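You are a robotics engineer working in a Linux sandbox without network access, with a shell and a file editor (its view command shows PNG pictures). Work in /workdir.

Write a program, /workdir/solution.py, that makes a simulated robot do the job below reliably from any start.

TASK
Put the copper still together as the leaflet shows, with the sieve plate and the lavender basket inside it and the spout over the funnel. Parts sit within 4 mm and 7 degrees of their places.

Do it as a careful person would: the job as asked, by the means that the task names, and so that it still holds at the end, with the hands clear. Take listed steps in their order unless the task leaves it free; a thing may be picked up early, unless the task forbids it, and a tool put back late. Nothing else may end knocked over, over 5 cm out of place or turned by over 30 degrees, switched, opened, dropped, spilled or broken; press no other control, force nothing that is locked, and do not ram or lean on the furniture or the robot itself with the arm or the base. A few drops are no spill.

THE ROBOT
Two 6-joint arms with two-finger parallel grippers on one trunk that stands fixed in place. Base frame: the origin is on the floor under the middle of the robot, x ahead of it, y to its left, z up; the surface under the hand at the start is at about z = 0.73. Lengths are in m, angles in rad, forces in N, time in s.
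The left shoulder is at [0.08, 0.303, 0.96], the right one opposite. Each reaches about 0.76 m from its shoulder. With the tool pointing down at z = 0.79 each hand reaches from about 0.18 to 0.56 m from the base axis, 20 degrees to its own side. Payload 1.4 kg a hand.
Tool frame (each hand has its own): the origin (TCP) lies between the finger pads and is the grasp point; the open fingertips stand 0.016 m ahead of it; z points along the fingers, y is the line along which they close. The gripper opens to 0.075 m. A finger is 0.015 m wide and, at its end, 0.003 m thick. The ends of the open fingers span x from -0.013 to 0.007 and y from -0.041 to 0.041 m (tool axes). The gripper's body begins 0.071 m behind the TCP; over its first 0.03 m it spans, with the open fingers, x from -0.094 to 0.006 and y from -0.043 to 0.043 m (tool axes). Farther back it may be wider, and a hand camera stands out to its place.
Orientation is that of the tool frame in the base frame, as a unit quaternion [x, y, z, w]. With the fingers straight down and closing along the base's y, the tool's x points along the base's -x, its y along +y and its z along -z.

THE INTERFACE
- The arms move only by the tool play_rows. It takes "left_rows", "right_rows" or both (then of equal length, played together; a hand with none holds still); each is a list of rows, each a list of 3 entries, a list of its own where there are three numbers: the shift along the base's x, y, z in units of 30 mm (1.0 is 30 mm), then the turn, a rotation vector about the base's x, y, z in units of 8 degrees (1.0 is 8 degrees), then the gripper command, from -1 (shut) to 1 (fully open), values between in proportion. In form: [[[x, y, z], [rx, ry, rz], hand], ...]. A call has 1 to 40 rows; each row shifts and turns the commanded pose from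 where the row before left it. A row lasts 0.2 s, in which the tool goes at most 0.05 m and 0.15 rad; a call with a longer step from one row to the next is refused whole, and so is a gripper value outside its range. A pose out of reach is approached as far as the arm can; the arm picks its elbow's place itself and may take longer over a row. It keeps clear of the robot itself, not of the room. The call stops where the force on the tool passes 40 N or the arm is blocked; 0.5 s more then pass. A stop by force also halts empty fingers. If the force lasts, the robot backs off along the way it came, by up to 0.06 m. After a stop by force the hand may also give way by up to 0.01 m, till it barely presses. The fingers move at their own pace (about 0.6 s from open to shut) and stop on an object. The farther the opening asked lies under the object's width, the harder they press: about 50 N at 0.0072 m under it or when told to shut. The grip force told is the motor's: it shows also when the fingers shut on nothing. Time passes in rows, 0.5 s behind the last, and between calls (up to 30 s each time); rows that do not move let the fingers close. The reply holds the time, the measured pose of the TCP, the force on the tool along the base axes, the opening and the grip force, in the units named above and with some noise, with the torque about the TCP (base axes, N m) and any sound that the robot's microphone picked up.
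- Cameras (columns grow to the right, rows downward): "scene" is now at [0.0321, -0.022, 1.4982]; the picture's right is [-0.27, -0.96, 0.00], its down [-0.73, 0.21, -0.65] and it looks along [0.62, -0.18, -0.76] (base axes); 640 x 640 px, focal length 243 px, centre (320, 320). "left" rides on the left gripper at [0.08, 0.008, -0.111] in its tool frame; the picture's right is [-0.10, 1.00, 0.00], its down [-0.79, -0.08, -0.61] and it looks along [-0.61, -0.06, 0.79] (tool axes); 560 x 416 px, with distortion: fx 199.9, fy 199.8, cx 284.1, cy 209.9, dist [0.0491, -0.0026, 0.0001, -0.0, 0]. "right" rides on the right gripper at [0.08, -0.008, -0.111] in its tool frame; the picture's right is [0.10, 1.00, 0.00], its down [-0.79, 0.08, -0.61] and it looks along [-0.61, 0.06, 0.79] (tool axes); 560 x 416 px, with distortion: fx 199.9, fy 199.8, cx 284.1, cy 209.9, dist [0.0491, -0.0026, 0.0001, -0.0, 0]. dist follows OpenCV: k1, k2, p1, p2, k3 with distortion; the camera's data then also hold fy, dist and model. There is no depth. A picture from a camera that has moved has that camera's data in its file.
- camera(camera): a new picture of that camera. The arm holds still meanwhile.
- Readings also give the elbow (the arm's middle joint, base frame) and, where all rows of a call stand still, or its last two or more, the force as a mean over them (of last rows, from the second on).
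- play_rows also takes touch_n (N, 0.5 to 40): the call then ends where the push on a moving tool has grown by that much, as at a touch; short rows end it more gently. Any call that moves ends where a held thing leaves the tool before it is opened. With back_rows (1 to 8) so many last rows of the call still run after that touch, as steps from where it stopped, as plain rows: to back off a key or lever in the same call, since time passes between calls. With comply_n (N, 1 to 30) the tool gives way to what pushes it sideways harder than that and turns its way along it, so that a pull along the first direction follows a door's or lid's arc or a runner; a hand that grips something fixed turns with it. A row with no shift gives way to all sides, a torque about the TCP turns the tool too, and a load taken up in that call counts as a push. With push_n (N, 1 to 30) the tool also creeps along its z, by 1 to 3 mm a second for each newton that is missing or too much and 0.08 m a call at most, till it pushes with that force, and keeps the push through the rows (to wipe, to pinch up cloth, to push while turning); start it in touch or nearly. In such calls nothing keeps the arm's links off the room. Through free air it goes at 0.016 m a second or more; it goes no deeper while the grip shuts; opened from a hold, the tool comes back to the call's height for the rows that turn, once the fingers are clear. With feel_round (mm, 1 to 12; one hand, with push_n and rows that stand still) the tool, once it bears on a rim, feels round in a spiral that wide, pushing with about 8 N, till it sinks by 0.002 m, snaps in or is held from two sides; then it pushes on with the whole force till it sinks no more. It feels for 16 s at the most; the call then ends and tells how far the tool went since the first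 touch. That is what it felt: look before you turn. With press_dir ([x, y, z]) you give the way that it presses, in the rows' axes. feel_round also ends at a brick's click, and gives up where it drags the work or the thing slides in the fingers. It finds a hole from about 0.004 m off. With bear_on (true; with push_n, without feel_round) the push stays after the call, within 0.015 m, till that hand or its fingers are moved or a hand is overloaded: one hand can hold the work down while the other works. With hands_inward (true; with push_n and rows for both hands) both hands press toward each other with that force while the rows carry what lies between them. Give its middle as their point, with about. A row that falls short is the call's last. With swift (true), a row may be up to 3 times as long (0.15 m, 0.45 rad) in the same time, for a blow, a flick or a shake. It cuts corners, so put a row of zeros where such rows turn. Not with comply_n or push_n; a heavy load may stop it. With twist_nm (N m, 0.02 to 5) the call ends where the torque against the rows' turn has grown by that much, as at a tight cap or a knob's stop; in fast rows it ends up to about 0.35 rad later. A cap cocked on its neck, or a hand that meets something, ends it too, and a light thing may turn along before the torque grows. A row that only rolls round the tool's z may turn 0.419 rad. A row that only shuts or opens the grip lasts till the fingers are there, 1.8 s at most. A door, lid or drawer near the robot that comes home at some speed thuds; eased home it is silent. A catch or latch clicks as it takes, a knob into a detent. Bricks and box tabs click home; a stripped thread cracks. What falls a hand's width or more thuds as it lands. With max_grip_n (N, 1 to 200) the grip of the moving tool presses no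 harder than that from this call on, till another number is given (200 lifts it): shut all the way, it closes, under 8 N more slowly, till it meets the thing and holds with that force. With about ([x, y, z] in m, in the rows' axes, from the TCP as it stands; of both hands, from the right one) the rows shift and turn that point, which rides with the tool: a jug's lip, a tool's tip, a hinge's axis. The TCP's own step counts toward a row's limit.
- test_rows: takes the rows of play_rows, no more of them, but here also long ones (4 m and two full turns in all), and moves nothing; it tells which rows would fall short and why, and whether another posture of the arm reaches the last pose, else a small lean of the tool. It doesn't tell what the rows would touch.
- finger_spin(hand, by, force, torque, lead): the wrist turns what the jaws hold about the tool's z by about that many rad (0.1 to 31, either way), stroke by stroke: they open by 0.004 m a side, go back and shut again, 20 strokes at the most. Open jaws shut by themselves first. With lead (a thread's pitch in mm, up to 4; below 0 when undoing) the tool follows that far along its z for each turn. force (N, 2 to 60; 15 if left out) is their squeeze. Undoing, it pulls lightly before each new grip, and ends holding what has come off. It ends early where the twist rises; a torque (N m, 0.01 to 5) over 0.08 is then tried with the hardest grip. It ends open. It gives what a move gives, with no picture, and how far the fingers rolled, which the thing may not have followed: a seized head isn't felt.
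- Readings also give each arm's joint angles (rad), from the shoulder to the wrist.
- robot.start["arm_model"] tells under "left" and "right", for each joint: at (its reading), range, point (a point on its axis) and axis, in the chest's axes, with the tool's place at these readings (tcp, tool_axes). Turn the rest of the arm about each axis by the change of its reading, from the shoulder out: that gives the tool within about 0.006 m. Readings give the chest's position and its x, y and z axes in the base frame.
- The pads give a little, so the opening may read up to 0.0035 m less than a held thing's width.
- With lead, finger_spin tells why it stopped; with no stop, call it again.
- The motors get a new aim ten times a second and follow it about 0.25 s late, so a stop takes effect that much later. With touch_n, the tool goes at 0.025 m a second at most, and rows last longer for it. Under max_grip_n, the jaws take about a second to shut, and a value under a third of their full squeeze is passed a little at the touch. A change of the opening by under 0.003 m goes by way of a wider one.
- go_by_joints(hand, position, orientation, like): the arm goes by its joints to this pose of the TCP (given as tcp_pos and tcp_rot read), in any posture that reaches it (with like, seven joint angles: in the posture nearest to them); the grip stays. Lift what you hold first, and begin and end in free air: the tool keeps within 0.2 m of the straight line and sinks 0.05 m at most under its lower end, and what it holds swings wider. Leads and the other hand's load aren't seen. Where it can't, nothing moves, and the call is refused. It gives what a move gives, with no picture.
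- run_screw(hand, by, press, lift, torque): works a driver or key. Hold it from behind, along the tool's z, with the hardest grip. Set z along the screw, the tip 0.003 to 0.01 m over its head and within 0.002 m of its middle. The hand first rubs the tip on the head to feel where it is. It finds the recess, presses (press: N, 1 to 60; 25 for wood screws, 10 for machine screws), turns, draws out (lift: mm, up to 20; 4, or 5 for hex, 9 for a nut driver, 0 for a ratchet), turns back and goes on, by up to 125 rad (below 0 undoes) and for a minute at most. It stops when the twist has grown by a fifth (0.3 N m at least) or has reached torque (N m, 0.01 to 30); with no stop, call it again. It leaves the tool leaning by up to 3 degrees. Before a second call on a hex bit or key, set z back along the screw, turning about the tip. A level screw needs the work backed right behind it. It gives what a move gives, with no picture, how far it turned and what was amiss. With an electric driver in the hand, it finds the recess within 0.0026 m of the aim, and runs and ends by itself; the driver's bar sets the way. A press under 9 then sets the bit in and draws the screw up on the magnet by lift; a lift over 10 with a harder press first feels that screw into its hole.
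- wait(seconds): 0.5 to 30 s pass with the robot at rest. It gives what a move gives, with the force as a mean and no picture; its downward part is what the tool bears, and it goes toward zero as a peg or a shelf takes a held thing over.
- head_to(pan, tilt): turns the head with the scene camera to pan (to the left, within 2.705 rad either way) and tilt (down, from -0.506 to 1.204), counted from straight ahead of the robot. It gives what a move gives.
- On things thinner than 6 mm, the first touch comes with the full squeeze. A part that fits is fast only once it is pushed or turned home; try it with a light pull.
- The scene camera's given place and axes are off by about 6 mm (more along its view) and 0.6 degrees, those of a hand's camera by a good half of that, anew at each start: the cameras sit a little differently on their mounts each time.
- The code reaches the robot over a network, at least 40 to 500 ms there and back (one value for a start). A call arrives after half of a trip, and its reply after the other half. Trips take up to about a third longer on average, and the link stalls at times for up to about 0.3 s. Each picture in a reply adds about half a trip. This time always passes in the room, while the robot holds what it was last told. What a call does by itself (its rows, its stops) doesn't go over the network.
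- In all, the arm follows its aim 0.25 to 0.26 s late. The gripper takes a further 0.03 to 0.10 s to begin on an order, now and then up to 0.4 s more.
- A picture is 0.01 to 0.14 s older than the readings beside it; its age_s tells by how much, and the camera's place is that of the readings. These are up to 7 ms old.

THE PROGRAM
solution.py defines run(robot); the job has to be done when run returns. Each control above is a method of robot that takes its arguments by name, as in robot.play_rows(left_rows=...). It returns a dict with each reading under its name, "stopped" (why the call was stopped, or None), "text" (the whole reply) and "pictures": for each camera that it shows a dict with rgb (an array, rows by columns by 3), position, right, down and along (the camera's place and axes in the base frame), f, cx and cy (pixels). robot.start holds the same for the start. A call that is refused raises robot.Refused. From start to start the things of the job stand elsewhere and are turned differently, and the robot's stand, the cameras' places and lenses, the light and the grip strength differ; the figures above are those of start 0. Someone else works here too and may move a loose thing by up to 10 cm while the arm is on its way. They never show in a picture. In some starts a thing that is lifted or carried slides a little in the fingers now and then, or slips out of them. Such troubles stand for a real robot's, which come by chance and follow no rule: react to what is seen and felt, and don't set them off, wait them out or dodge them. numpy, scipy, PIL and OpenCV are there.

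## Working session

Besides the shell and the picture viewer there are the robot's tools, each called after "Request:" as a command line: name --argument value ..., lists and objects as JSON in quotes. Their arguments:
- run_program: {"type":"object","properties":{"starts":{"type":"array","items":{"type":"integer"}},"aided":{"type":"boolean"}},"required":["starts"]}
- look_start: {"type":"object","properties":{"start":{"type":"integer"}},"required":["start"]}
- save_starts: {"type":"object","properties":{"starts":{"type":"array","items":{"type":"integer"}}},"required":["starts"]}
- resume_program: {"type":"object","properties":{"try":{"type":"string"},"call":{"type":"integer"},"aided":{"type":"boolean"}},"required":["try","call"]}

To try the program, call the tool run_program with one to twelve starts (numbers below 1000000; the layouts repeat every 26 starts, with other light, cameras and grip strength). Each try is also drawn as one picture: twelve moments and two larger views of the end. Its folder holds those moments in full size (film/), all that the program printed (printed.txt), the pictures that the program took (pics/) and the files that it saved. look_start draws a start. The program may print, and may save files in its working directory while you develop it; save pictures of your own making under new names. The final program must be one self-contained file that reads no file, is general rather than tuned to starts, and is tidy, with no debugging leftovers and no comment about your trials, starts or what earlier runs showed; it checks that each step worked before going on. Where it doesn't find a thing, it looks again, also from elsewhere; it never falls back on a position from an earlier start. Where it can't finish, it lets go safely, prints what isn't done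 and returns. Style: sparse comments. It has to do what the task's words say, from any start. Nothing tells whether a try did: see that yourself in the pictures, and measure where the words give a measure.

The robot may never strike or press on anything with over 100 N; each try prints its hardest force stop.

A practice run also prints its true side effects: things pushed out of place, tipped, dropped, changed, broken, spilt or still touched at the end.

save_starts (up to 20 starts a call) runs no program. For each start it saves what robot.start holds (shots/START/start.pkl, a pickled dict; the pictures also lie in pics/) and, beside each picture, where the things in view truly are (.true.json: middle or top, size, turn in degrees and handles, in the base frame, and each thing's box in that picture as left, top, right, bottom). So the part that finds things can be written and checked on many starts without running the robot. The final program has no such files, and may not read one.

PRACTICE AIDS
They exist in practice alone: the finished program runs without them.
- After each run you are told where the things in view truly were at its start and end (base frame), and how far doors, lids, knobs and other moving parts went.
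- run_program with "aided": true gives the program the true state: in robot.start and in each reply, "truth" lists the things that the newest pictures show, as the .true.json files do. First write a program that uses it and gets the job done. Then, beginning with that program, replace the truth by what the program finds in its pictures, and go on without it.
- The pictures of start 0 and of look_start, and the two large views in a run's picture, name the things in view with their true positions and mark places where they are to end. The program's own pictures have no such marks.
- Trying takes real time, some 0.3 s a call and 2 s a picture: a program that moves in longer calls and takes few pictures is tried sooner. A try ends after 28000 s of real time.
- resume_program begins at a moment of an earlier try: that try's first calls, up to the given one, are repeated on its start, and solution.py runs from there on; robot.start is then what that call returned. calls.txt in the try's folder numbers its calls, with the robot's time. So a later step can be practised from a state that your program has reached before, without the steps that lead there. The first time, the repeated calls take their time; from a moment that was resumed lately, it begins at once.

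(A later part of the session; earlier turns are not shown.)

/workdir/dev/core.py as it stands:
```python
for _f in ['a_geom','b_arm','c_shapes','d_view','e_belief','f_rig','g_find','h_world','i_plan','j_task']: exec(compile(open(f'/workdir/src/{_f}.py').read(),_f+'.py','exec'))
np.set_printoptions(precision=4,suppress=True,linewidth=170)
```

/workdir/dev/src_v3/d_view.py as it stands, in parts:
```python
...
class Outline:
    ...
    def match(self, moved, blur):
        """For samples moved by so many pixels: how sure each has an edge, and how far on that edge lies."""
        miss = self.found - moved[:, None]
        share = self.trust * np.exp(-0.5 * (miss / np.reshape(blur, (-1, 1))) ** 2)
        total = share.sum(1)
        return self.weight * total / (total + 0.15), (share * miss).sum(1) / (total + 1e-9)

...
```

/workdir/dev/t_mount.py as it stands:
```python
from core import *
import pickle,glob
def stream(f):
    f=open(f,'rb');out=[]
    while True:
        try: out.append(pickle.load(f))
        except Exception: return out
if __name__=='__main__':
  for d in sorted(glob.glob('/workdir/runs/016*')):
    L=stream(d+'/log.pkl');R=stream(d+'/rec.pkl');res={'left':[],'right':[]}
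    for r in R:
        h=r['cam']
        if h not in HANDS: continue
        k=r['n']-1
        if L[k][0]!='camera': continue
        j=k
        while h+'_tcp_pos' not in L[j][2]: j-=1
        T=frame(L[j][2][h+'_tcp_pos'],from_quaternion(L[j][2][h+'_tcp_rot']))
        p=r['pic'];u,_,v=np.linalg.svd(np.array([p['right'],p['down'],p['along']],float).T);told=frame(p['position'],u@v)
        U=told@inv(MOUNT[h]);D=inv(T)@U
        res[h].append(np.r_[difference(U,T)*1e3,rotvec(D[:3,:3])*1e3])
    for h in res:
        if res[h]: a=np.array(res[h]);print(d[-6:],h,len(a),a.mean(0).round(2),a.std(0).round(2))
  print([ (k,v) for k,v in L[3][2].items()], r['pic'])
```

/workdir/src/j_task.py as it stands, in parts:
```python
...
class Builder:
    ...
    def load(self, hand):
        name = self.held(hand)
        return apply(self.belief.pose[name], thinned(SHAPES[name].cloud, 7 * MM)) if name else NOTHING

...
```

View /workdir/pics/a.png

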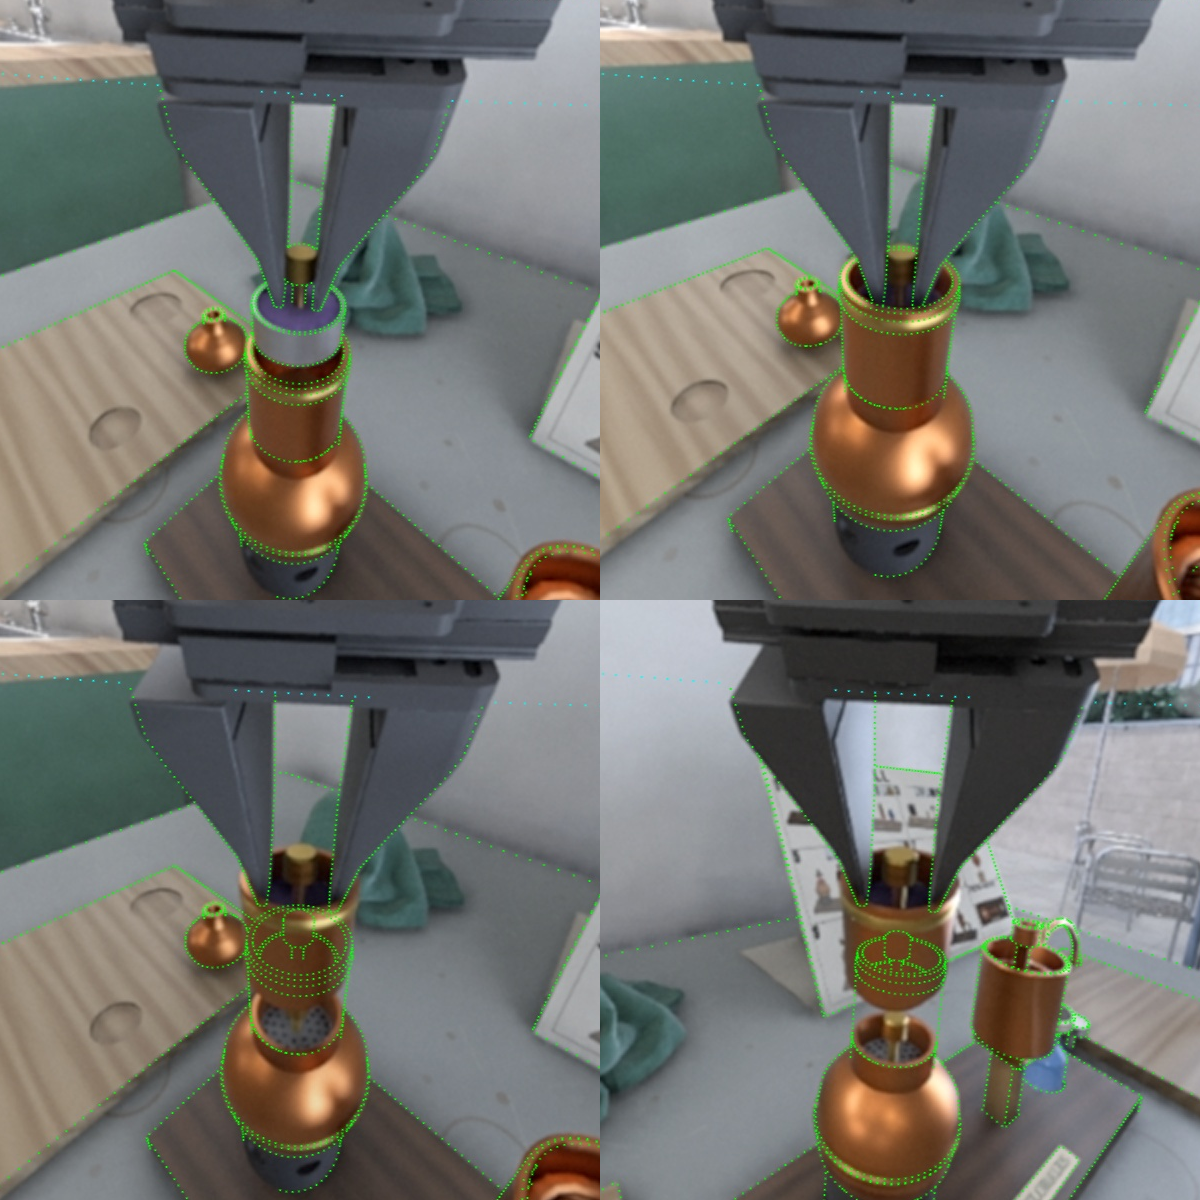

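```bash
cd /workdir/dev; cat > lg.py <<'E'
"""lg.py run a b: calls with commanded sum and tcp change"""
import sys,pickle,numpy as np
np.set_printoptions(precision=1,suppress=True,linewidth=170)
f=open('/workdir/runs/%s/log.pkl'%sys.argv[1],'rb');a,b=map(int,sys.argv[2:4]);n=0;prev=None
while n<b:
    name,k,r=pickle.load(f);n+=1
    if n>=a and name!='camera':
        h='left' if 'left_rows' in k else 'right';rows=k.get(h+'_rows',[])
        print(n,len(rows),'cmd',sum(np.array(x[0]) for x in rows)*30,'got',(np.array(r[h+'_tcp_pos'])-prev[h+'_tcp_pos'])*1e3,'F',np.array(r.get(h+'_mean force',r[h+'_contact_force'])),'w%.1f'%(r[h+'_grip_width']*1e3),{x:y for x,y in k.items() if 'rows' not in x} or '',(r.get('stopped') or '')[:150])
    if 'left_tcp_pos' in r: prev=r
E
python lg.py 022_start10 438 448; python lg.py 022_start10 464 471; grep -h "shut" ../runs/022*/notes.txt ../runs/019*/notes.txt | awk '{print $9}' | sort -n | awk '{a[NR]=$1} END{for(i=1;i<=NR;i+=int(NR/20))printf "%s ",a[i]; print a[NR], NR}';grep -h "shut" ../runs/022*/notes.txt ../runs/019*/notes.txt | awk '$9<-2.4'
```

```text
439 5 cmd [ -0.   -1.3 -24.5] got [ -0.4  -0.3 -24.4] F [0.3 0.6 0.2] w29.6  
440 4 cmd [ 0.2 -0.6 -4.2] got [ 0.7 -0.1 -3.9] F [-0.5 -0.7  0.6] w29.6  
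441 4 cmd [-0.  -0.7 -4. ] got [-0.8 -1.3 -3.8] F [0.5 0.6 0.2] w29.6  
442 4 cmd [ 0.5  0.1 -2.9] got [ 0.5  0.8 -2.4] F [-0.3 -0.9  0.7] w29.6  
444 4 cmd [ 0.4 -0.4 -4. ] got [ 0.7 -0.9 -3.7] F [0.3 1.  0.2] w29.6  
445 4 cmd [ 0.5 -0.3 -2.8] got [ 0.   0.1 -2.8] F [ 0.1 -0.1  0.1] w29.6  
446 6 cmd [0. 0. 0.] got [ 0.1 -2.  -4. ] F [0.  0.1 0.2] w11.1 {'max_grip_n': 16} 
447 6 cmd [ 0.2 -0.4 35.1] got [-1.  -1.8 28.4] F [-0.2 -0.1 -0.7] w11.1  
464 4 cmd [-0.1  0.  -8. ] got [ 0.2  0.4 -8.1] F [-0.1 -0.3  0.8] w11.1  
465 4 cmd [-0.1  0.  -3.5] got [-0.5 -0.2 -4. ] F [0.  0.1 0. ] w11.1  
466 4 cmd [-0.1  0.1 -3.5] got [ 0.3  0.2 -1.1] F [0.7 0.2 3. ] w11.1  
468 3 cmd [0.  0.  2.3] got [0.  0.  0.1] F [0.5 0.2 0.2] w11.1  
469 5 cmd [0. 0. 0.] got [-0.1 -0.2 -0.1] F [-0.6 -0.2  0.2] w23.1  
470 7 cmd [-0.  -0.1 40.1] got [-1.7  0.3 31.7] F [-0.8 -0.3 -1.4] w23.1  
-6.8 -3.1 -2.5 -2.2 -1.9 -1.8 -1.6 -1.4 -1.2 -1.1 -1.0 -0.9 -0.8 -0.5 -0.4 -0.2 -0.1 0.1 0.3 0.6 1.0 2.2 5.7 256
107 burner   shut 28.6 of 30.0 e-0.0 0.4 -2.9 r0.0
250 boiler   shut 41.5 of 42.0 e0.6 1.7 -2.7 r0.2
452 sieve    shut 10.8 of 12.0 e0.4 1.5 -2.9 r0.5
446 basket   shut 11.1 of 12.0 e-0.7 -1.6 -4.3 r0.4
416 bucket   shut 56.8 of 56.6 e0.5 -0.0 -2.7 r0.2
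332 boiler   shut 42.0 of 42.0 e-0.6 -0.3 -3.1 r0.1
485 basket   shut 10.8 of 12.0 e-0.4 0.1 -2.5 r0.1
562 swan     shut 17.4 of 18.0 e-0.3 1.4 -6.1 r0.2
 43 flask    shut 32.9 of 34.0 e-1.2 -0.1 -3.9 r0.2
259 bucket   shut 57.1 of 56.6 e-0.7 0.5 -2.5 r0.4
470 basket   shut 33.2 of 34.4 e-0.7 2.0 -2.6 r1.2
600 swan     shut 17.0 of 18.0 e0.1 -0.1 -3.3 r0.3
349 bucket   shut 56.3 of 56.6 e-0.3 0.3 -3.7 r0.4
470 coil     shut 17.8 of 18.0 e0.5 0.1 -3.3 r0.1
309 bucket   shut 56.7 of 56.6 e-0.5 1.1 -4.5 r0.5
536 basket   shut 10.7 of 12.0 e-1.9 -1.1 -6.8 r0.3
181 pillar   shut 17.4 of 18.0 e-1.2 0.2 -2.7 r0.3
464 funnel   shut 32.8 of 34.0 e-2.5 1.1 -4.7 r0.9
333 boiler   shut 41.9 of 42.0 e-0.4 0.1 -2.5 r0.5
540 basket   shut 11.0 of 12.0 e-0.7 -1.0 -2.6 r0.5
 44 flask    shut 33.2 of 34.0 e-2.0 0.2 -3.1 r0.3
539 boiler   shut 41.6 of 42.0 e-1.1 0.3 -2.9 r0.2
739 basket   shut 10.8 of 12.0 e-1.6 1.1 -2.9 r1.0
859 thermometer shut 24.8 of 26.0 e-1.2 0.7 -3.6 r0.2
552 basket   shut 10.7 of 12.0 e0.5 0.4 -3.6 r0.4
174 burner   shut 28.8 of 30.0 e0.2 -0.1 -2.6 r0.4
458 basket   shut 10.8 of 12.0 e-0.5 0.7 -2.5 r0.4
```

```bash
cd /workdir; awk '$1>=312 && $1<=378' runs/022_start0/notes.txt | cut -c1-200;  awk '$1>=428 && $1<=520' runs/022_start0/notes.txt | grep -v "near\|aligned" | cut -c1-200
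```

```text
313 coil     left      F-0 -1 -0 w30 | coil 0.57/97 buck 0.63/267 | true 0 18 18 t0 b-t 0.7 1.1 -1.2 t0.4
315 coil     inspect   F-1 0 -0 w30 | coil 0.66/68 buck 0.70/185 | true 0 18 18 t0 b-t -0.2 0.9 -0.2 t0.4
315 coil     fault 0.30
315 sieve    plan left c8.7 lean 20 60 True
318 sieve    inspect   F0 0 -1 w30 | siev 0.74/73 boil 0.66/84 | abs t41 b-t 2.7 0.5 -0.2 t39.7
320 sieve    inspect   F-0 -0 1 w30 | siev 0.67/64 boil 0.58/73 | abs t41 b-t 2.9 0.4 -0.2 t39.7
320 sieve    fault 58.32
322 sieve    hover     e-1.3 -2.4 34.6 r1.1 F-1 1 -0 w30 | siev 0.65/92 boil 0.70/179 | abs t41 b-t 2.8 0.4 -0.2 t40.1
327 sieve    at grasp  e-0.1 0.2 4.1 r0.3 F-2 2 0 w30 | siev 0.64/106 boil 0.73/121 | abs t41 b-t 2.9 0.3 -0.2 t40.4
329 sieve    shut 10.8 of 12.0 e0.8 -1.3 0.0 r0.5
331 sieve    lifted    F1 -1 -1 w11 | siev 0.67/94 boil 0.71/165 | abs t42 b-t 1.9 1.7 0.5 t45.1
333 sieve    over      e1.2 1.0 48.6 r1.2 F1 0 0 w11 | siev 0.70/74 boil 0.70/195 | true 1 -1 80 t3 b-t -1.0 1.7 0.6 t1.2
335 sieve    near      e1.5 -2.0 39.1 r0.5 F0 -0 0 w11 | siev 0.68/93 boil 0.68/278 | true 1 -4 71 t3 b-t -0.5 1.8 0.1 t0.4
339 sieve    near      e-1.0 -1.7 26.5 r0.4 F0 -1 0 w11 | siev 0.68/74 boil 0.70/294 | true -1 -4 58 t3 b-t -1.0 2.1 0.5 t0.3
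341 sieve    aligned   e0.2 0.1 19.7 r0.4 F0 -0 -0 w11
345 sieve    pressed gap 15.7 of 16.6 16.7/0.0 15.7/1.6 15.5/1.2 15.7/1.4 F2 -2 1 w11
348 sieve    near      e-2.1 2.2 35.5 r1.8 F2 0 -0 w11 | siev 0.65/73 boil 0.59/279 | true 0 -1 66 t1 b-t -2.6 2.6 1.4 t1.8
354 sieve    near      e0.7 -0.4 26.0 r0.5 F-0 1 1 w11 | siev 0.64/73 boil 0.64/295 | true 2 -3 57 t3 b-t -2.1 2.2 1.0 t0.5
356 sieve    aligned   e0.9 0.8 19.5 r0.3 F-0 1 -0 w11
360 sieve    pressed gap 16.0 of 16.6 16.8/-0.4 16.7/1.0 16.2/0.8 16.0/0.7 F-0 -0 1 w11
363 sieve    near      e-4.8 3.0 32.6 r3.8 F1 -0 -1 w11 | siev 0.64/92 boil 0.66/285 | true -3 1 64 t0 b-t -1.9 0.9 0.6 t3.8
369 sieve    near      e-0.1 -1.0 24.7 r0.7 F0 -1 1 w11 | siev 0.66/72 boil 0.69/293 | true 1 -3 56 t3 b-t -1.7 1.3 0.7 t0.7
370 sieve    aligned   e0.3 -0.5 19.9 r0.5 F-1 1 1 w11
374 sieve    pressed gap 16.5 of 16.6 17.2/-0.1 16.9/-0.2 16.7/0.5 16.5/1.1 F-1 0 2 w11
377 sieve    near      e-2.0 2.7 34.7 r2.4 F1 0 -0 w11 | siev 0.62/93 boil 0.66/279 | true -1 1 66 t1 b-t -1.2 0.7 0.6 t2.4
431 sieve    pressed gap -0.5 of 4.0 2.1/-0.1 -0.2/1.1 -0.5/2.2 F-0 2 1 w11
435 sieve    left      F-1 1 -1 w24 | siev 0.65/90 boil 0.67/163 | abs t34 b-t 2.7 2.0 0.3 t38.0
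437 sieve    inspect   F-1 0 -0 w24 | siev 0.74/65 boil 0.72/220 | abs t34 b-t 2.6 0.6 -1.1 t37.9
437 sieve    fault 57.61
437 sieve    plan left c8.7 lean 23 60 True
439 sieve    inspect   F0 -0 0 w30 | siev 0.68/62 boil 0.69/128 | abs t34 b-t 2.7 0.5 -0.1 t34.1
441 sieve    inspect   F-0 1 0 w30 | siev 0.63/63 boil 0.69/151 | abs t34 b-t 2.6 1.0 0.5 t33.2
441 sieve    fault 57.49
443 sieve    hover     e-2.5 -1.8 35.7 r1.5 F1 -1 -0 w30 | siev 0.69/93 boil 0.67/168 | abs t34 b-t 2.6 1.0 0.5 t33.4
449 sieve    at grasp  e1.0 0.8 6.8 r0.8 F0 0 -1 w30 | siev 0.65/99 boil 0.67/133 | abs t34 b-t 2.6 1.0 0.4 t33.5
452 sieve    shut 10.8 of 12.0 e0.4 1.5 -2.9 r0.5
454 sieve    lifted    F-0 0 -1 w11 | siev 0.72/92 boil 0.71/141 | abs t35 b-t 2.6 0.6 0.1 t34.1
456 sieve    over      e-2.0 -1.3 45.0 r1.7 F-1 1 0 w11 | siev 0.65/92 boil 0.71/274 | true -2 -3 76 t1 b-t 0.9 0.7 0.9 t1.7
468 sieve    pressed gap 15.4 of 16.6 16.1/0.5 16.1/0.1 15.8/0.5 15.4/0.7 F-0 -0 1 w11
483 sieve    pressed gap 15.4 of 16.6 15.9/0.4 15.9/0.8 15.7/1.2 15.4/0.9 F-1 1 2 w11
498 sieve    pressed gap 16.1 of 16.6 16.5/-0.2 16.3/0.6 16.4/1.0 16.1/1.8 F0 1 2 w11
517 sieve    pressed gap 1.9 of 16.6 17.3/0.2 10.4/-0.0 8.5/0.1 5.1/0.1 2.0/0.1 1.8/0.9 2.1/1.2 1.9/1.6 F-2 1 1 w11
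518 sieve    down      e0.9 -0.8 1.0 r1.2 F-2 1 1 w11 | boil 0.63/238 | true 0 0 34 t4 b-t 0.9 -1.1 -1.0 t1.2
```

```bash
cd /workdir/dev; cat > t_creep.py <<'E'
import pickle,glob,numpy as np
np.set_printoptions(precision=1,suppress=True,linewidth=170)
from t_mount import stream
S=[];allc=[]
for d in sorted(glob.glob('/workdir/runs/022*')+glob.glob('/workdir/runs/019*')):
    prev=None;hist=[]
    for name,k,r in stream(d+'/log.pkl'):
        if name=='play_rows' and prev is not None:
            h='left' if 'left_rows' in k else 'right';rows=k[h+'_rows'];cmd=sum(np.array(x[0]) for x in rows)*30;got=(np.array(r[h+'_tcp_pos'])-prev[h+'_tcp_pos'])*1e3
            hist.append((cmd,got,k,np.array(r[h+'_joint angles'])-prev[h+'_joint angles']))
            if len(hist)>3 and 'max_grip_n' in hist[-2][2]:
                S.append([hist[-4][0][2],hist[-4][1][2],hist[-3][0][2],hist[-3][1][2],*hist[-2][1],hist[-1][0][2]-hist[-1][1][2],*hist[-2][3]*1e3])
        if 'left_tcp_pos' in r: prev=r
S=np.array(S);print(len(S));print(np.percentile(S[:,4:8],[0,5,25,50,75,95,100],axis=0))
print(S[np.argsort(S[:,6])[:16]]);print(S[np.argsort(S[:,6])[-8:]]);print(np.corrcoef(S[:,6],S[:,7])[0,1],np.polyfit(S[:,6],S[:,7],1))
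E
python t_creep.py
```

```text
256
[[-4.     -2.1    -7.9    -1.1173]
 [-1.3    -1.025  -2.8     2.4098]
 [-0.6    -0.325  -1.5     4.1336]
 [ 0.      0.     -0.8     6.7515]
 [ 0.5     0.4    -0.1    10.267 ]
 [ 1.6     1.1     1.5    18.1401]
 [ 3.      2.2     3.2    22.7106]]
[[ -2.1042  -0.2     -1.973   -0.1     -4.      -0.1     -7.9      3.667    0.       9.       0.      14.       0.      -7.      -2.    ]
 [ -4.0013  -4.      -2.5509  -3.5     -0.5      1.1     -4.7      7.6225   0.       0.       0.      19.     -17.      -2.       0.    ]
 [ -4.0136  -4.6     -3.0197  -3.      -1.       1.1     -4.3     16.8673   0.       9.       0.       0.       0.       0.       0.    ]
 [ -4.0037  -4.      -3.9989  -5.4     -1.2     -0.5     -4.1      5.4146   0.       5.       0.       5.      -7.      -2.       0.    ]
 [ -3.9964  -3.2     -2.795   -2.1     -0.2     -0.7     -4.       5.5469   1.       3.       0.       9.     -12.       6.       0.    ]
 [ -2.3304  -0.3     -2.13    -0.4     -1.6     -0.8     -4.      14.4854  -2.       6.       0.       2.       6.     -14.      -7.    ]
 [ -4.0221  -3.7     -2.7962  -2.8      0.1     -2.      -4.       6.7035   0.       2.       0.       9.      -8.       5.      -3.    ]
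 [ -3.2277  -2.3     -4.0266  -7.3     -1.1      1.1     -3.6      4.6861   0.       8.       0.     -11.       7.      -2.       0.    ]
 [ -4.0031  -3.6     -3.2801  -3.1     -0.6     -0.5     -3.4      9.2403   0.       5.       0.       4.      -1.       4.       7.    ]
 [ -4.0098  -3.3     -3.7499  -3.5     -1.1     -1.1     -3.4     17.3396   0.       0.       0.      13.      -9.       4.       2.    ]
 [ -3.9906  -2.7     -2.3294  -2.3      0.       0.9     -3.2     10.9306   1.       2.       0.       7.      -9.      -2.       2.    ]
 [ -3.261   -4.1     -4.0201  -4.1     -0.1      0.      -2.8      7.4197   2.       5.       0.       2.      -7.       2.       2.    ]
 [ -4.0039  -4.6     -2.4586  -2.2     -1.3      0.5     -2.8      7.3575   2.      10.       0.      -5.       7.       0.       5.    ]
 [ -4.0322  -4.3     -2.4246  -1.1     -0.5     -0.4     -2.8      6.1716   0.      -2.       0.      11.     -12.      -2.      -2.    ]
 [ -4.0621  -5.2     -1.9939  -2.6     -1.1      0.1     -2.7      6.8857   1.       7.       0.      -2.       0.       0.       2.    ]
 [ -2.2643  -2.6     -4.0051  -5.5     -0.7     -0.5     -2.5     13.2168   2.       9.       0.      -9.       7.      -1.       0.    ]]
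[[ -4.0204  -4.4     -2.7556  -2.2      2.8      2.2      1.9     19.551    0.       4.       0.      -7.     -10.      -2.      -2.    ]
 [ -4.0018  -3.9     -2.1308  -2.7     -2.1      0.1      2.       5.858    0.       2.       0.      -4.      16.       7.       2.    ]
 [  1.5374  -0.3      1.7432   1.1      1.6      0.3      2.1     12.5658   0.       0.       0.      -7.       7.      -1.       0.    ]
 [ -4.0215  -3.3     -2.5355  -3.3      1.6     -1.3      2.2     11.749    0.      -4.       0.      -3.       0.       0.       2.    ]
 [ -4.0151  -4.      -3.1125  -4.2      0.4     -0.6      2.3      4.8557   2.      -7.       0.       5.      -7.       5.       0.    ]
 [ -4.068   -5.2     -2.2915  -3.1      1.8     -0.6      2.6     19.4345   0.       0.       0.      -9.       4.       2.       0.    ]
 [  1.7142   0.9      1.1124   0.9      1.       0.       2.9     14.3767   0.       0.       0.     -11.      11.       0.      -3.    ]
 [  1.9802   0.2      1.8385   1.7      3.       1.6      3.2     15.956    0.      -1.       0.      -5.      -7.       1.       3.    ]]
0.0602153520611574 [0.2125 7.9253]
```

```bash
cd /workdir/dev; python z.py 022_start0 sieve 35 327 331 335 339 354 369
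```

```text
(no output)
```

View /workdir/pics/a.png

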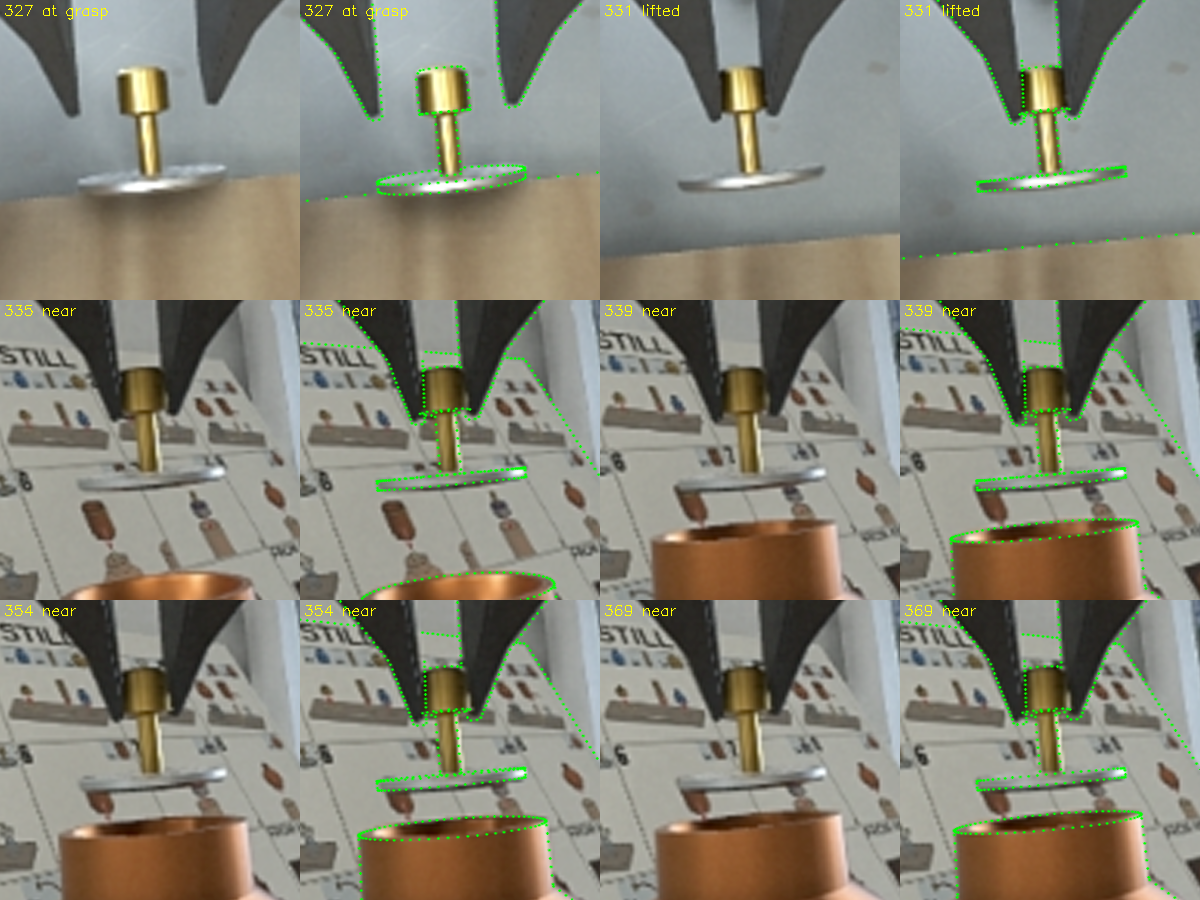

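```bash
cd /workdir; awk '$1>=68 && $1<=135' runs/022_start11/notes.txt | cut -c1-200;  awk '$1>=30 && $1<=125' runs/022_start14/notes.txt | cut -c1-200; cd dev; python z.py 022_start11 pillar 50 76 82 84 88 100 113
```

```text
 68 flask    inspect   F1 0 0 w46 | flas 0.74/45 base 0.81/256 | true 25 95 23 t0 b-t -0.5 -0.1 0.6 t0.5
 68 flask    fault 0.30
 68 pillar   plan right c4.0 lean 20 20 True
 70 pillar   inspect   F-0 1 -0 w37 | pill 0.76/79 base 0.80/250 | abs t0 b-t -6.8 1.3 0.8 t0.1
 70 pillar   fault 87.62
 72 pillar   hover     e-0.0 -3.4 40.7 r1.3 F-0 0 1 w37 | pill 0.69/91 base 0.78/261 | abs t0 b-t -6.1 0.9 0.5 t0.0
 77 pillar   at grasp  e-1.1 0.3 4.6 r0.4 F0 -1 1 w37 | pill 0.54/84 base 0.76/248 | abs t0 b-t -5.7 0.8 0.5 t0.0
 79 pillar   shut 17.5 of 18.0 e-1.2 0.0 -1.2 r0.2
 81 pillar   lifted    F1 -0 -5 w18 | pill 0.76/109 base 0.77/263 | abs t1 b-t -3.8 1.1 -0.2 t2.4 LOW coil 0.16/102, bucket 0.27/150
 83 pillar   over      e3.3 -4.3 41.3 r2.6 F-0 -1 0 w18 | pill 0.68/108 base 0.82/180 | true 13 31 72 t1 b-t -0.4 0.2 1.3 t2.4
 85 pillar   near      e-2.2 -1.6 28.0 r1.2 F1 1 1 w18 | pill 0.64/84 base 0.81/176 | true 7 33 58 t0 b-t -0.0 0.0 2.0 t1.2
 89 pillar   near      e-2.5 0.4 18.2 r0.9 F1 0 -0 w18 | pill 0.64/108 base 0.81/172 | true 7 35 49 t1 b-t -0.3 -0.2 1.2 t0.8
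 91 pillar   aligned   e-0.6 0.9 13.6 r0.5 F-1 -0 1 w18
 93 pillar   pressed gap 13.2 of 12.0 13.4/2.4 13.2/3.3 F1 2 3 w18
 94 pillar   felt: None F-1 -1 6 w18
 94 pillar   then gap 11.5 of 12.0 F-1 -1 6 w18
 97 pillar   near      e-3.4 -3.6 33.0 r4.2 F-0 -1 0 w18 | pill 0.59/108 base 0.82/177 | true 7 34 63 t1 b-t -0.3 -1.2 1.9 t4.2
100 pillar   near      e-1.8 -1.6 21.5 r2.9 F0 -0 0 w18 | pill 0.54/85 base 0.81/174 | true 8 35 52 t2 b-t -0.3 -0.9 1.5 t2.9
102 pillar   aligned   e-0.0 0.4 13.3 r1.6 F1 1 -1 w18
105 pillar   pressed gap 12.2 of 12.0 13.6/0.6 12.5/1.8 12.2/4.2 F1 0 3 w18
106 pillar   felt: None F-2 -2 4 w18
106 pillar   then gap 11.5 of 12.0 F-2 -2 4 w18
109 pillar   near      e-3.4 -5.1 29.3 r3.2 F-1 -1 -1 w18 | pill 0.55/111 base 0.82/176 | true 6 33 60 t3 b-t 0.4 -2.4 1.2 t3.1
113 pillar   near      e-0.1 0.8 19.0 r1.4 F1 1 0 w18 | pill 0.57/111 base 0.82/169 | true 9 37 50 t5 b-t 0.1 -1.5 0.9 t1.4
115 pillar   aligned   e0.2 1.5 12.7 r1.0 F1 -0 0 w18
118 pillar   pressed gap 11.9 of 12.0 12.4/1.6 12.1/2.6 11.9/3.1 F-1 1 3 w18
119 pillar   felt: None F-1 -0 7 w18
119 pillar   then gap 11.8 of 12.0 F-1 -0 7 w18
122 pillar   near      e-4.8 -2.9 25.5 r3.0 F1 0 0 w18 | pill 0.56/85 base 0.81/173 | true 5 36 57 t5 b-t -0.1 -3.2 0.4 t3.0
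125 pillar   near      e-0.6 -2.4 23.0 r2.5 F-2 -1 -0 w18 | pill 0.57/112 base 0.81/171 | true 9 36 54 t6 b-t -0.4 -3.0 1.0 t2.2
127 pillar   aligned   e-0.9 -1.8 13.5 r1.6 F-1 1 -1 w18
129 pillar   pressed gap 11.6 of 12.0 11.8/0.5 11.6/3.2 F2 1 2 w18
130 pillar   felt: None F-2 -1 4 w18
130 pillar   then gap 10.7 of 12.0 F-2 -1 4 w18
134 pillar   near      e-0.2 -6.3 38.8 r5.8 F-2 -2 -0 w18 | pill 0.50/120 base 0.80/173 | true 11 34 69 t7 b-t -0.8 -2.8 1.6 t5.8
 31 flask    plan right c3.4 lean 20 20 True
 33 flask    inspect   F-1 -0 1 w52 | flas 0.72/65 base 0.79/177 | abs t0 b-t -0.6 -6.4 0.2 t0.1
 33 flask    fault 60.40
 35 flask    hover     e1.1 0.1 58.9 r0.1 F-1 -1 0 w52 | flas 0.74/84 base 0.78/102 | abs t0 b-t -0.6 -6.4 0.1 t0.1
 40 flask    at grasp  e1.2 1.3 6.3 r0.6 F-0 0 0 w52 | flas 0.78/101 base 0.70/56 | abs t0 b-t -0.6 -6.4 0.1 t0.1
 43 flask    shut 32.9 of 34.0 e-1.2 -0.1 -3.9 r0.2
 45 flask    lifted    F-0 -1 -0 w33 | flas 0.76/77 base 0.75/93 | abs t1 b-t -0.6 -5.6 -0.3 t2.6
 47 flask    over      e4.4 -0.4 36.4 r1.2 F-1 -1 0 w33 | flas 0.78/78 base 0.77/141 | true 59 80 60 t2 b-t 0.4 -1.0 -0.5 t1.1
 49 flask    near      e0.3 0.8 27.3 r0.5 F-0 -0 -0 w33 | flas 0.77/78 base 0.78/136 | true 54 80 51 t1 b-t 1.4 0.4 -0.6 t0.4
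 53 flask    near      e-1.4 -1.0 15.4 r0.3 F-1 -1 -0 w33 | flas 0.76/74 base 0.76/133 | true 53 79 39 t1 b-t 0.9 -0.2 -0.6 t0.2
 55 flask    aligned   e-0.2 0.4 8.6 r0.4 F-1 -1 1 w33
 58 flask    pressed gap 4.7 of 6.0 5.6/-0.0 5.1/2.9 4.7/4.7 F1 1 4 w33
 59 flask    felt: None F-0 -0 6 w33
 59 flask    then gap 3.8 of 6.0 F-0 -0 6 w33
 60 flask    down      e2.2 4.1 4.4 r7.7 F-0 -0 6 w33 | flas 0.67/52 base 0.72/135 | true 55 82 27 t7 b-t 0.4 -0.7 0.2 t7.6
 63 flask    near      e-9.6 -10.4 23.5 r5.2 F-0 -2 -1 w33 | flas 0.73/77 base 0.60/134 | true 49 75 46 t5 b-t -2.3 -3.8 0.4 t5.1
 66 flask    near      e-2.8 -1.4 15.7 r3.4 F2 1 0 w33 | flas 0.74/77 base 0.58/130 | true 55 83 39 t3 b-t -1.9 -3.5 -0.5 t3.3
 68 flask    aligned   e-0.3 -0.0 6.9 r2.1 F-0 1 -0 w33
 71 flask    pressed gap 5.7 of 6.0 6.4/3.0 6.0/2.7 5.7/4.2 F0 -1 3 w33
 72 flask    felt: None F1 -0 5 w33
 72 flask    then gap 4.3 of 6.0 F1 -0 5 w33
 73 flask    down      e1.9 4.2 5.3 r6.1 F1 -0 5 w33 | flas 0.69/54 base 0.63/131 | true 57 84 28 t5 b-t -1.4 -2.0 -0.1 t6.0
 76 flask    near      e-10.2 -11.8 21.3 r5.0 F-0 -2 -0 w33 | flas 0.74/77 base 0.64/130 | true 48 74 44 t5 b-t -1.8 -4.4 -0.1 t4.9
 80 flask    near      e-1.6 -0.2 11.5 r2.6 F1 0 -0 w33 | flas 0.74/77 base 0.59/129 | true 56 85 34 t3 b-t -1.8 -4.5 0.1 t2.5
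 81 flask    aligned   e-0.8 0.5 8.4 r2.2 F0 1 0 w33
 83 flask    pressed gap 6.6 of 6.0 6.8/1.5 6.6/3.3 F0 1 2 w33
 84 flask    felt: None F2 1 6 w33
 84 flask    then gap 4.6 of 6.0 F2 1 6 w33
 85 flask    down      e1.4 4.2 5.5 r4.5 F2 1 6 w33 | flas 0.72/58 base 0.55/130 | true 57 87 28 t4 b-t -1.5 -4.5 0.2 t4.5 LOW boiler 0.11/48
 88 flask    near      e-8.1 -9.5 24.1 r4.4 F-1 -0 -0 w33 | flas 0.72/77 base 0.61/137 | true 50 75 47 t5 b-t -1.8 -3.2 -0.2 t4.4
 92 flask    near      e-2.3 -2.4 11.3 r2.4 F0 -0 -0 w33 | flas 0.74/77 base 0.58/132 | true 55 82 34 t3 b-t -1.6 -3.8 0.0 t2.4
 93 flask    aligned   e-1.1 -1.2 7.6 r1.7 F-1 1 -1 w33
 96 flask    pressed gap 6.2 of 6.0 6.6/0.5 6.5/2.3 6.2/2.8 F-0 1 2 w33
 97 flask    felt: None F-0 -1 4 w33
 97 flask    then gap 4.6 of 6.0 F-0 -1 4 w33
 98 flask    down      e2.4 2.4 5.4 r5.7 F-0 -1 4 w33 | flas 0.71/54 base 0.63/132 | true 57 83 28 t5 b-t -0.8 -2.8 -0.1 t5.7 LOW boiler 0.20/50
101 flask    near      e-7.9 -11.6 25.0 r4.6 F-0 -0 0 w33 | flas 0.73/77 base 0.61/136 | true 50 74 48 t5 b-t -1.6 -4.2 -0.4 t4.6
105 flask    near      e0.9 1.4 12.6 r2.2 F2 1 0 w33 | flas 0.73/77 base 0.58/131 | true 58 86 35 t2 b-t -1.5 -4.0 0.3 t2.2
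106 flask    aligned   e0.0 0.7 7.9 r2.1 F-0 0 -0 w33
108 flask    pressed gap 6.6 of 6.0 6.8/1.9 6.6/3.3 F1 -0 3 w33
109 flask    felt: None F1 -1 6 w33
109 flask    then gap 4.7 of 6.0 F1 -1 6 w33
110 flask    down      e3.4 5.4 5.8 r4.9 F1 -1 6 w33 | flas 0.72/60 base 0.59/132 | true 59 87 28 t4 b-t -1.6 -3.4 0.3 t4.8 LOW boiler 0.10/46
113 flask    near      e-7.4 -8.9 24.1 r4.4 F-1 -1 1 w33 | flas 0.72/77 base 0.61/136 | true 50 75 47 t5 b-t -1.2 -2.5 -0.3 t4.4
116 flask    near      e-3.5 -2.8 14.4 r2.9 F0 0 -0 w33 | flas 0.74/77 base 0.61/131 | true 54 81 37 t3 b-t -1.6 -3.0 0.1 t2.8
118 flask    aligned   e-2.7 -3.2 5.2 r2.0 F0 1 -1 w33
120 flask    pressed gap 0.9 of 6.0 2.1/0.3 0.9/1.5 F0 0 0 w33
121 flask    down      e-1.8 -1.1 0.5 r1.1 F0 0 0 w33 | flas 0.70/48 base 0.64/122 | true 54 81 23 t1 b-t -0.4 -2.0 0.2 t1.0
125 flask    left      F-0 1 -1 w46 | flas 0.72/58 base 0.58/144 | true 54 81 23 t0 b-t 0.1 -1.4 -0.4 t0.8
```

View /workdir/pics/a.png

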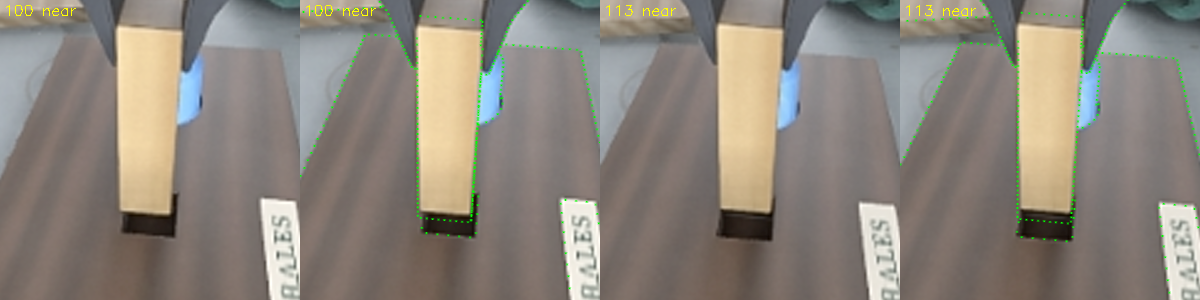

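```bash
cd /workdir/dev; python - <<'E'
import glob,re
from t_mount import stream
for d in sorted(glob.glob('/workdir/runs/022*')+glob.glob('/workdir/runs/02[01]*')):
    for i,(n,k,r) in enumerate(stream(d+'/log.pkl')):
        if 'feel_round' in k:
            t=r['text'];print(d[-8:],i+1,[l for l in t.split('\n') if not re.match(r'(left|right|chest|head|t:)',l)][:3],r.get('stopped'))
E
python lg.py 022_start14 53 69; grep -h "pressed" ../runs/022*/notes.txt ../runs/019*/notes.txt | awk '{n[$2]++; if($5>3.3)b[$2]++} END{for(k in n)printf "%s %d/%d; ",k,b[k],n[k]}'
```

```text
54 4 cmd [ 0.8  0.7 -4. ] got [ 0.5  1.  -3.2] F [-1.  -1.1 -0.4] w32.9  
55 4 cmd [ 0.4  0.2 -3.4] got [ 1.   0.3 -3.3] F [-1.4 -2.1 -0.1] w32.9  
56 4 cmd [ 0.1 -0.2 -3.5] got [ 0.8  1.5 -3. ] F [ 0.2  0.5 -0.2] w32.9  
57 4 cmd [-0.5 -1.  -3.6] got [ 0.   0.4 -0.5] F [0.2 1.2 2.7] w32.9  
58 4 cmd [-0.7 -1.1 -3.6] got [ 0.6 -0.4 -0.4] F [-0.1 -0.2  4.5] w32.9  
59 3 cmd [0. 0. 0.] got [-3.1  0.4 -2.1] F [-0.2 -0.3  5. ] w32.9 {'push_n': 4, 'feel_round': 3, 'press_dir': [0, 0, -1]} 
61 6 cmd [-0.5 -2.7 22.2] got [-12.8 -18.4   2.2] F [-1.4 -1.8  0.1] w32.9  
62 5 cmd [ 8.9  9.5 20.3] got [ 6.   7.6 17.8] F [-1.9 -2.2 -0.2] w32.9  
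64 4 cmd [ 5.4  5.9 -3.8] got [ 5.2  5.6 -3.7] F [ 0.1  0.5 -0.5] w32.9  
65 4 cmd [ 2.4  2.2 -3.8] got [ 1.6  3.1 -4. ] F [0.8 0.8 0.3] w32.9  
67 4 cmd [ 1.5  0.7 -4. ] got [ 2.4  0.7 -4.3] F [ 1.   1.5 -0.3] w32.9  
68 4 cmd [ 0.2 -0.2 -3.1] got [ 0.2 -0.3 -4.5] F [ 1.1  1.5 -0.3] w32.9  
69 4 cmd [ 0.1  0.  -3.5] got [-0.1  0.1 -0.5] F [0.8 1.2 2.7] w32.9  
column 0/18; sieve 9/25; funnel 0/16; basket 0/19; stove 0/16; pillar 55/77; flask 5/23; thermometer 2/19; bucket 3/22; helmet 0/16; burner 6/29; swan 2/19; coil 0/19; boiler 0/16; Traceback (most recent call last):
  File "<stdin>", line 4, in <module>
  File "/workdir/dev/t_mount.py", line 4, in stream
    f=open(f,'rb');out=[]
FileNotFoundError: [Errno 2] No such file or directory: '/workdir/runs/020_start8/log.pkl'
```

```bash
cd /workdir/dev; python - <<'E'
import glob,re
from t_mount import stream
for d in sorted(glob.glob('/workdir/runs/022*')):
    for i,(n,k,r) in enumerate(stream(d+'/log.pkl')):
        if 'feel_round' in k:
            t=r['text'];print(d[-8:],i+1,[l[:200] for l in t.split('\n') if not re.match(r'(left|right|chest|head|t:)',l)][:3],r.get('stopped'),'%.1f s'%(r['t']-last))
        if 't' in r: last=r['t']
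E
cd ..; for d in runs/022* runs/019*; do echo $d $(grep -h "pillar.*\(pressed\|plan\)" $d/notes.txt | awk '{if($3=="plan") printf "[%s %s,%s] ",$4,$7,$8; else printf "%s ",$5}'); done; ls runs/020_start8; cat runs/020_start8/printed.txt | head -30 | cut -c1-250
```

```text
_start11 94 ['the right tool went since the first touch: [0.0003, 0.001, -0.0002]'] None 17.1 s
_start11 106 ['the right tool went since the first touch: [0.0007, 0.0011, 0.0]'] None 17.3 s
_start11 119 ['the right tool went since the first touch: [0.0004, 0.0013, 0.0001]'] None 17.1 s
_start11 130 ['the right tool went since the first touch: [0.0003, 0.0012, 0.0]'] None 17.3 s
_start11 145 ['the right tool went since the first touch: [0.0002, 0.001, -0.001]'] None 17.1 s
_start11 159 ['the right tool went since the first touch: [0.0003, 0.0012, 0.0]'] None 17.2 s
_start11 209 ['the right tool went since the first touch: [0.0005, 0.001, 0.0001]'] None 16.9 s
_start11 222 ['the right tool went since the first touch: [0.0005, 0.001, -0.0001]'] None 17.1 s
_start11 235 ['the right tool went since the first touch: [0.0003, 0.0011, -0.0001]'] None 17.1 s
_start14 59 ['the right tool went since the first touch: [-0.0006, -0.0003, -0.0017]'] None 17.0 s
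_start14 72 ['the right tool went since the first touch: [-0.0004, -0.0003, -0.0016]'] None 17.1 s
_start14 84 ['the right tool went since the first touch: [-0.0004, -0.0004, -0.0013]'] None 17.2 s
_start14 97 ['the right tool went since the first touch: [-0.0001, -0.0005, -0.0015]'] None 17.4 s
_start14 109 ['the right tool went since the first touch: [-0.0004, -0.0005, -0.0012]'] None 17.3 s
_start14 159 ['the right tool went since the first touch: [-0.0004, 0.0004, -0.0001]'] None 16.8 s
_start14 173 ['the right tool went since the first touch: [-0.0004, 0.0003, -0.0002]'] None 17.0 s
_start14 185 ['the right tool went since the first touch: [-0.0006, 0.0002, -0.0002]'] None 17.1 s
_start17 92 ['the right tool went since the first touch: [-0.0003, 0.0, -0.0003]'] None 17.4 s
_start17 104 ['the right tool went since the first touch: [-0.0009, 0.0002, -0.011]', 'stopped in row 3 (right hand): it sank and bears again, or is held from two sides; the commanded pose is now the measured one'] stopped in row 3 (right hand): it sank and bears again, or is held from two sides; the commanded pose is now the measured one 5.7 s
2_start8 203 ['the right tool went since the first touch: [0.0, 0.0001, -0.0015]', 'stopped in row 3 (right hand): it sank and bears again, or is held from two sides; the commanded pose is now the measured one'] stopped in row 3 (right hand): it sank and bears again, or is held from two sides; the commanded pose is now the measured one 6.8 s
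runs/022_start0 [right 20,20] 1.2
runs/022_start10 [right 10,10] 0.5
runs/022_start11 [right 20,20] 13.2 12.2 11.9 11.6 12.3 8.5 -1.9 [right 20,20] 10.3 11.9 11.4 -0.3
runs/022_start12 [right 10,10] 0.8
runs/022_start14 [right 10,10] 15.0 11.9 12.0 -0.2
runs/022_start15 [right 0,0] 1.9
runs/022_start17 [right 20,20] 11.9 11.4
runs/022_start8 [right 20,20] -0.9
runs/019_start0 [right 20,20] 9.7 12.5 11.7 10.9 11.2 11.4 13.3 13.1 [right 50,40] -2.2
runs/019_start1 [right 10,10] 15.6 1.5 [right 10,10] -0.5
runs/019_start12 [right 10,10] 11.7 11.6 11.4 11.7 11.9 11.3 11.9 -0.3 [right 10,10] 12.1 11.7 11.3 11.6 11.8 11.6 13.9 0.3 [right 10,10] -0.2
runs/019_start13 [right 10,10] -0.2
runs/019_start14 [right 0,0] 14.4 1.8
runs/019_start3 [right 10,10] 11.4 12.0 11.6 11.6 11.2 11.1 12.0 -2.0 [right 10,10] 2.8 3.1 14.3 12.2 11.9 11.6 12.4 9.1 [right 10,10] -0.3
runs/019_start8 [right 20,20] 11.0 10.3 12.2 11.9 -0.2
runs/019_start9 [right 10,10] 0.9
calls.txt
film
film.png
pics
printed.txt
solution.py
[ 0.5507 -0.2923  0.8155] [ 0.138  0.98  -0.003  0.142] [0.1, 0.2, 2.5] 0.0174 None 165.0
   [([0.551, -0.291, 0.784], 0, -104.0), ([0.541, -0.326, 0.741], 0, 76.0)]
[ 0.5492 -0.2922  0.805 ] [0.138 0.981 0.    0.14 ] [2.0, 0.5, -0.6] 0.0174 stopped in row 3 (right hand): it sank and bears again, or is held from two sides; the commanded pose is now the measured one 173.8
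['t: 173.8', 'the right tool went since the first touch: [-0.0013, -0.0016, -0.0111]', 'stopped in row 3 (right hand): it sank and bears again, or is held from two sides; the commanded pose is now the measured one']
   [([0.549, -0.293, 0.773], 1, -104.0), ([0.541, -0.326, 0.741], 0, 76.0)]
[ 0.5491 -0.2931  0.8046] [0.139 0.98  0.    0.14 ] [1.6, -0.5, -0.7] 0.0174 None 175.0
   [([0.549, -0.293, 0.773], 1, -104.0), ([0.541, -0.326, 0.741], 0, 76.0)]
```

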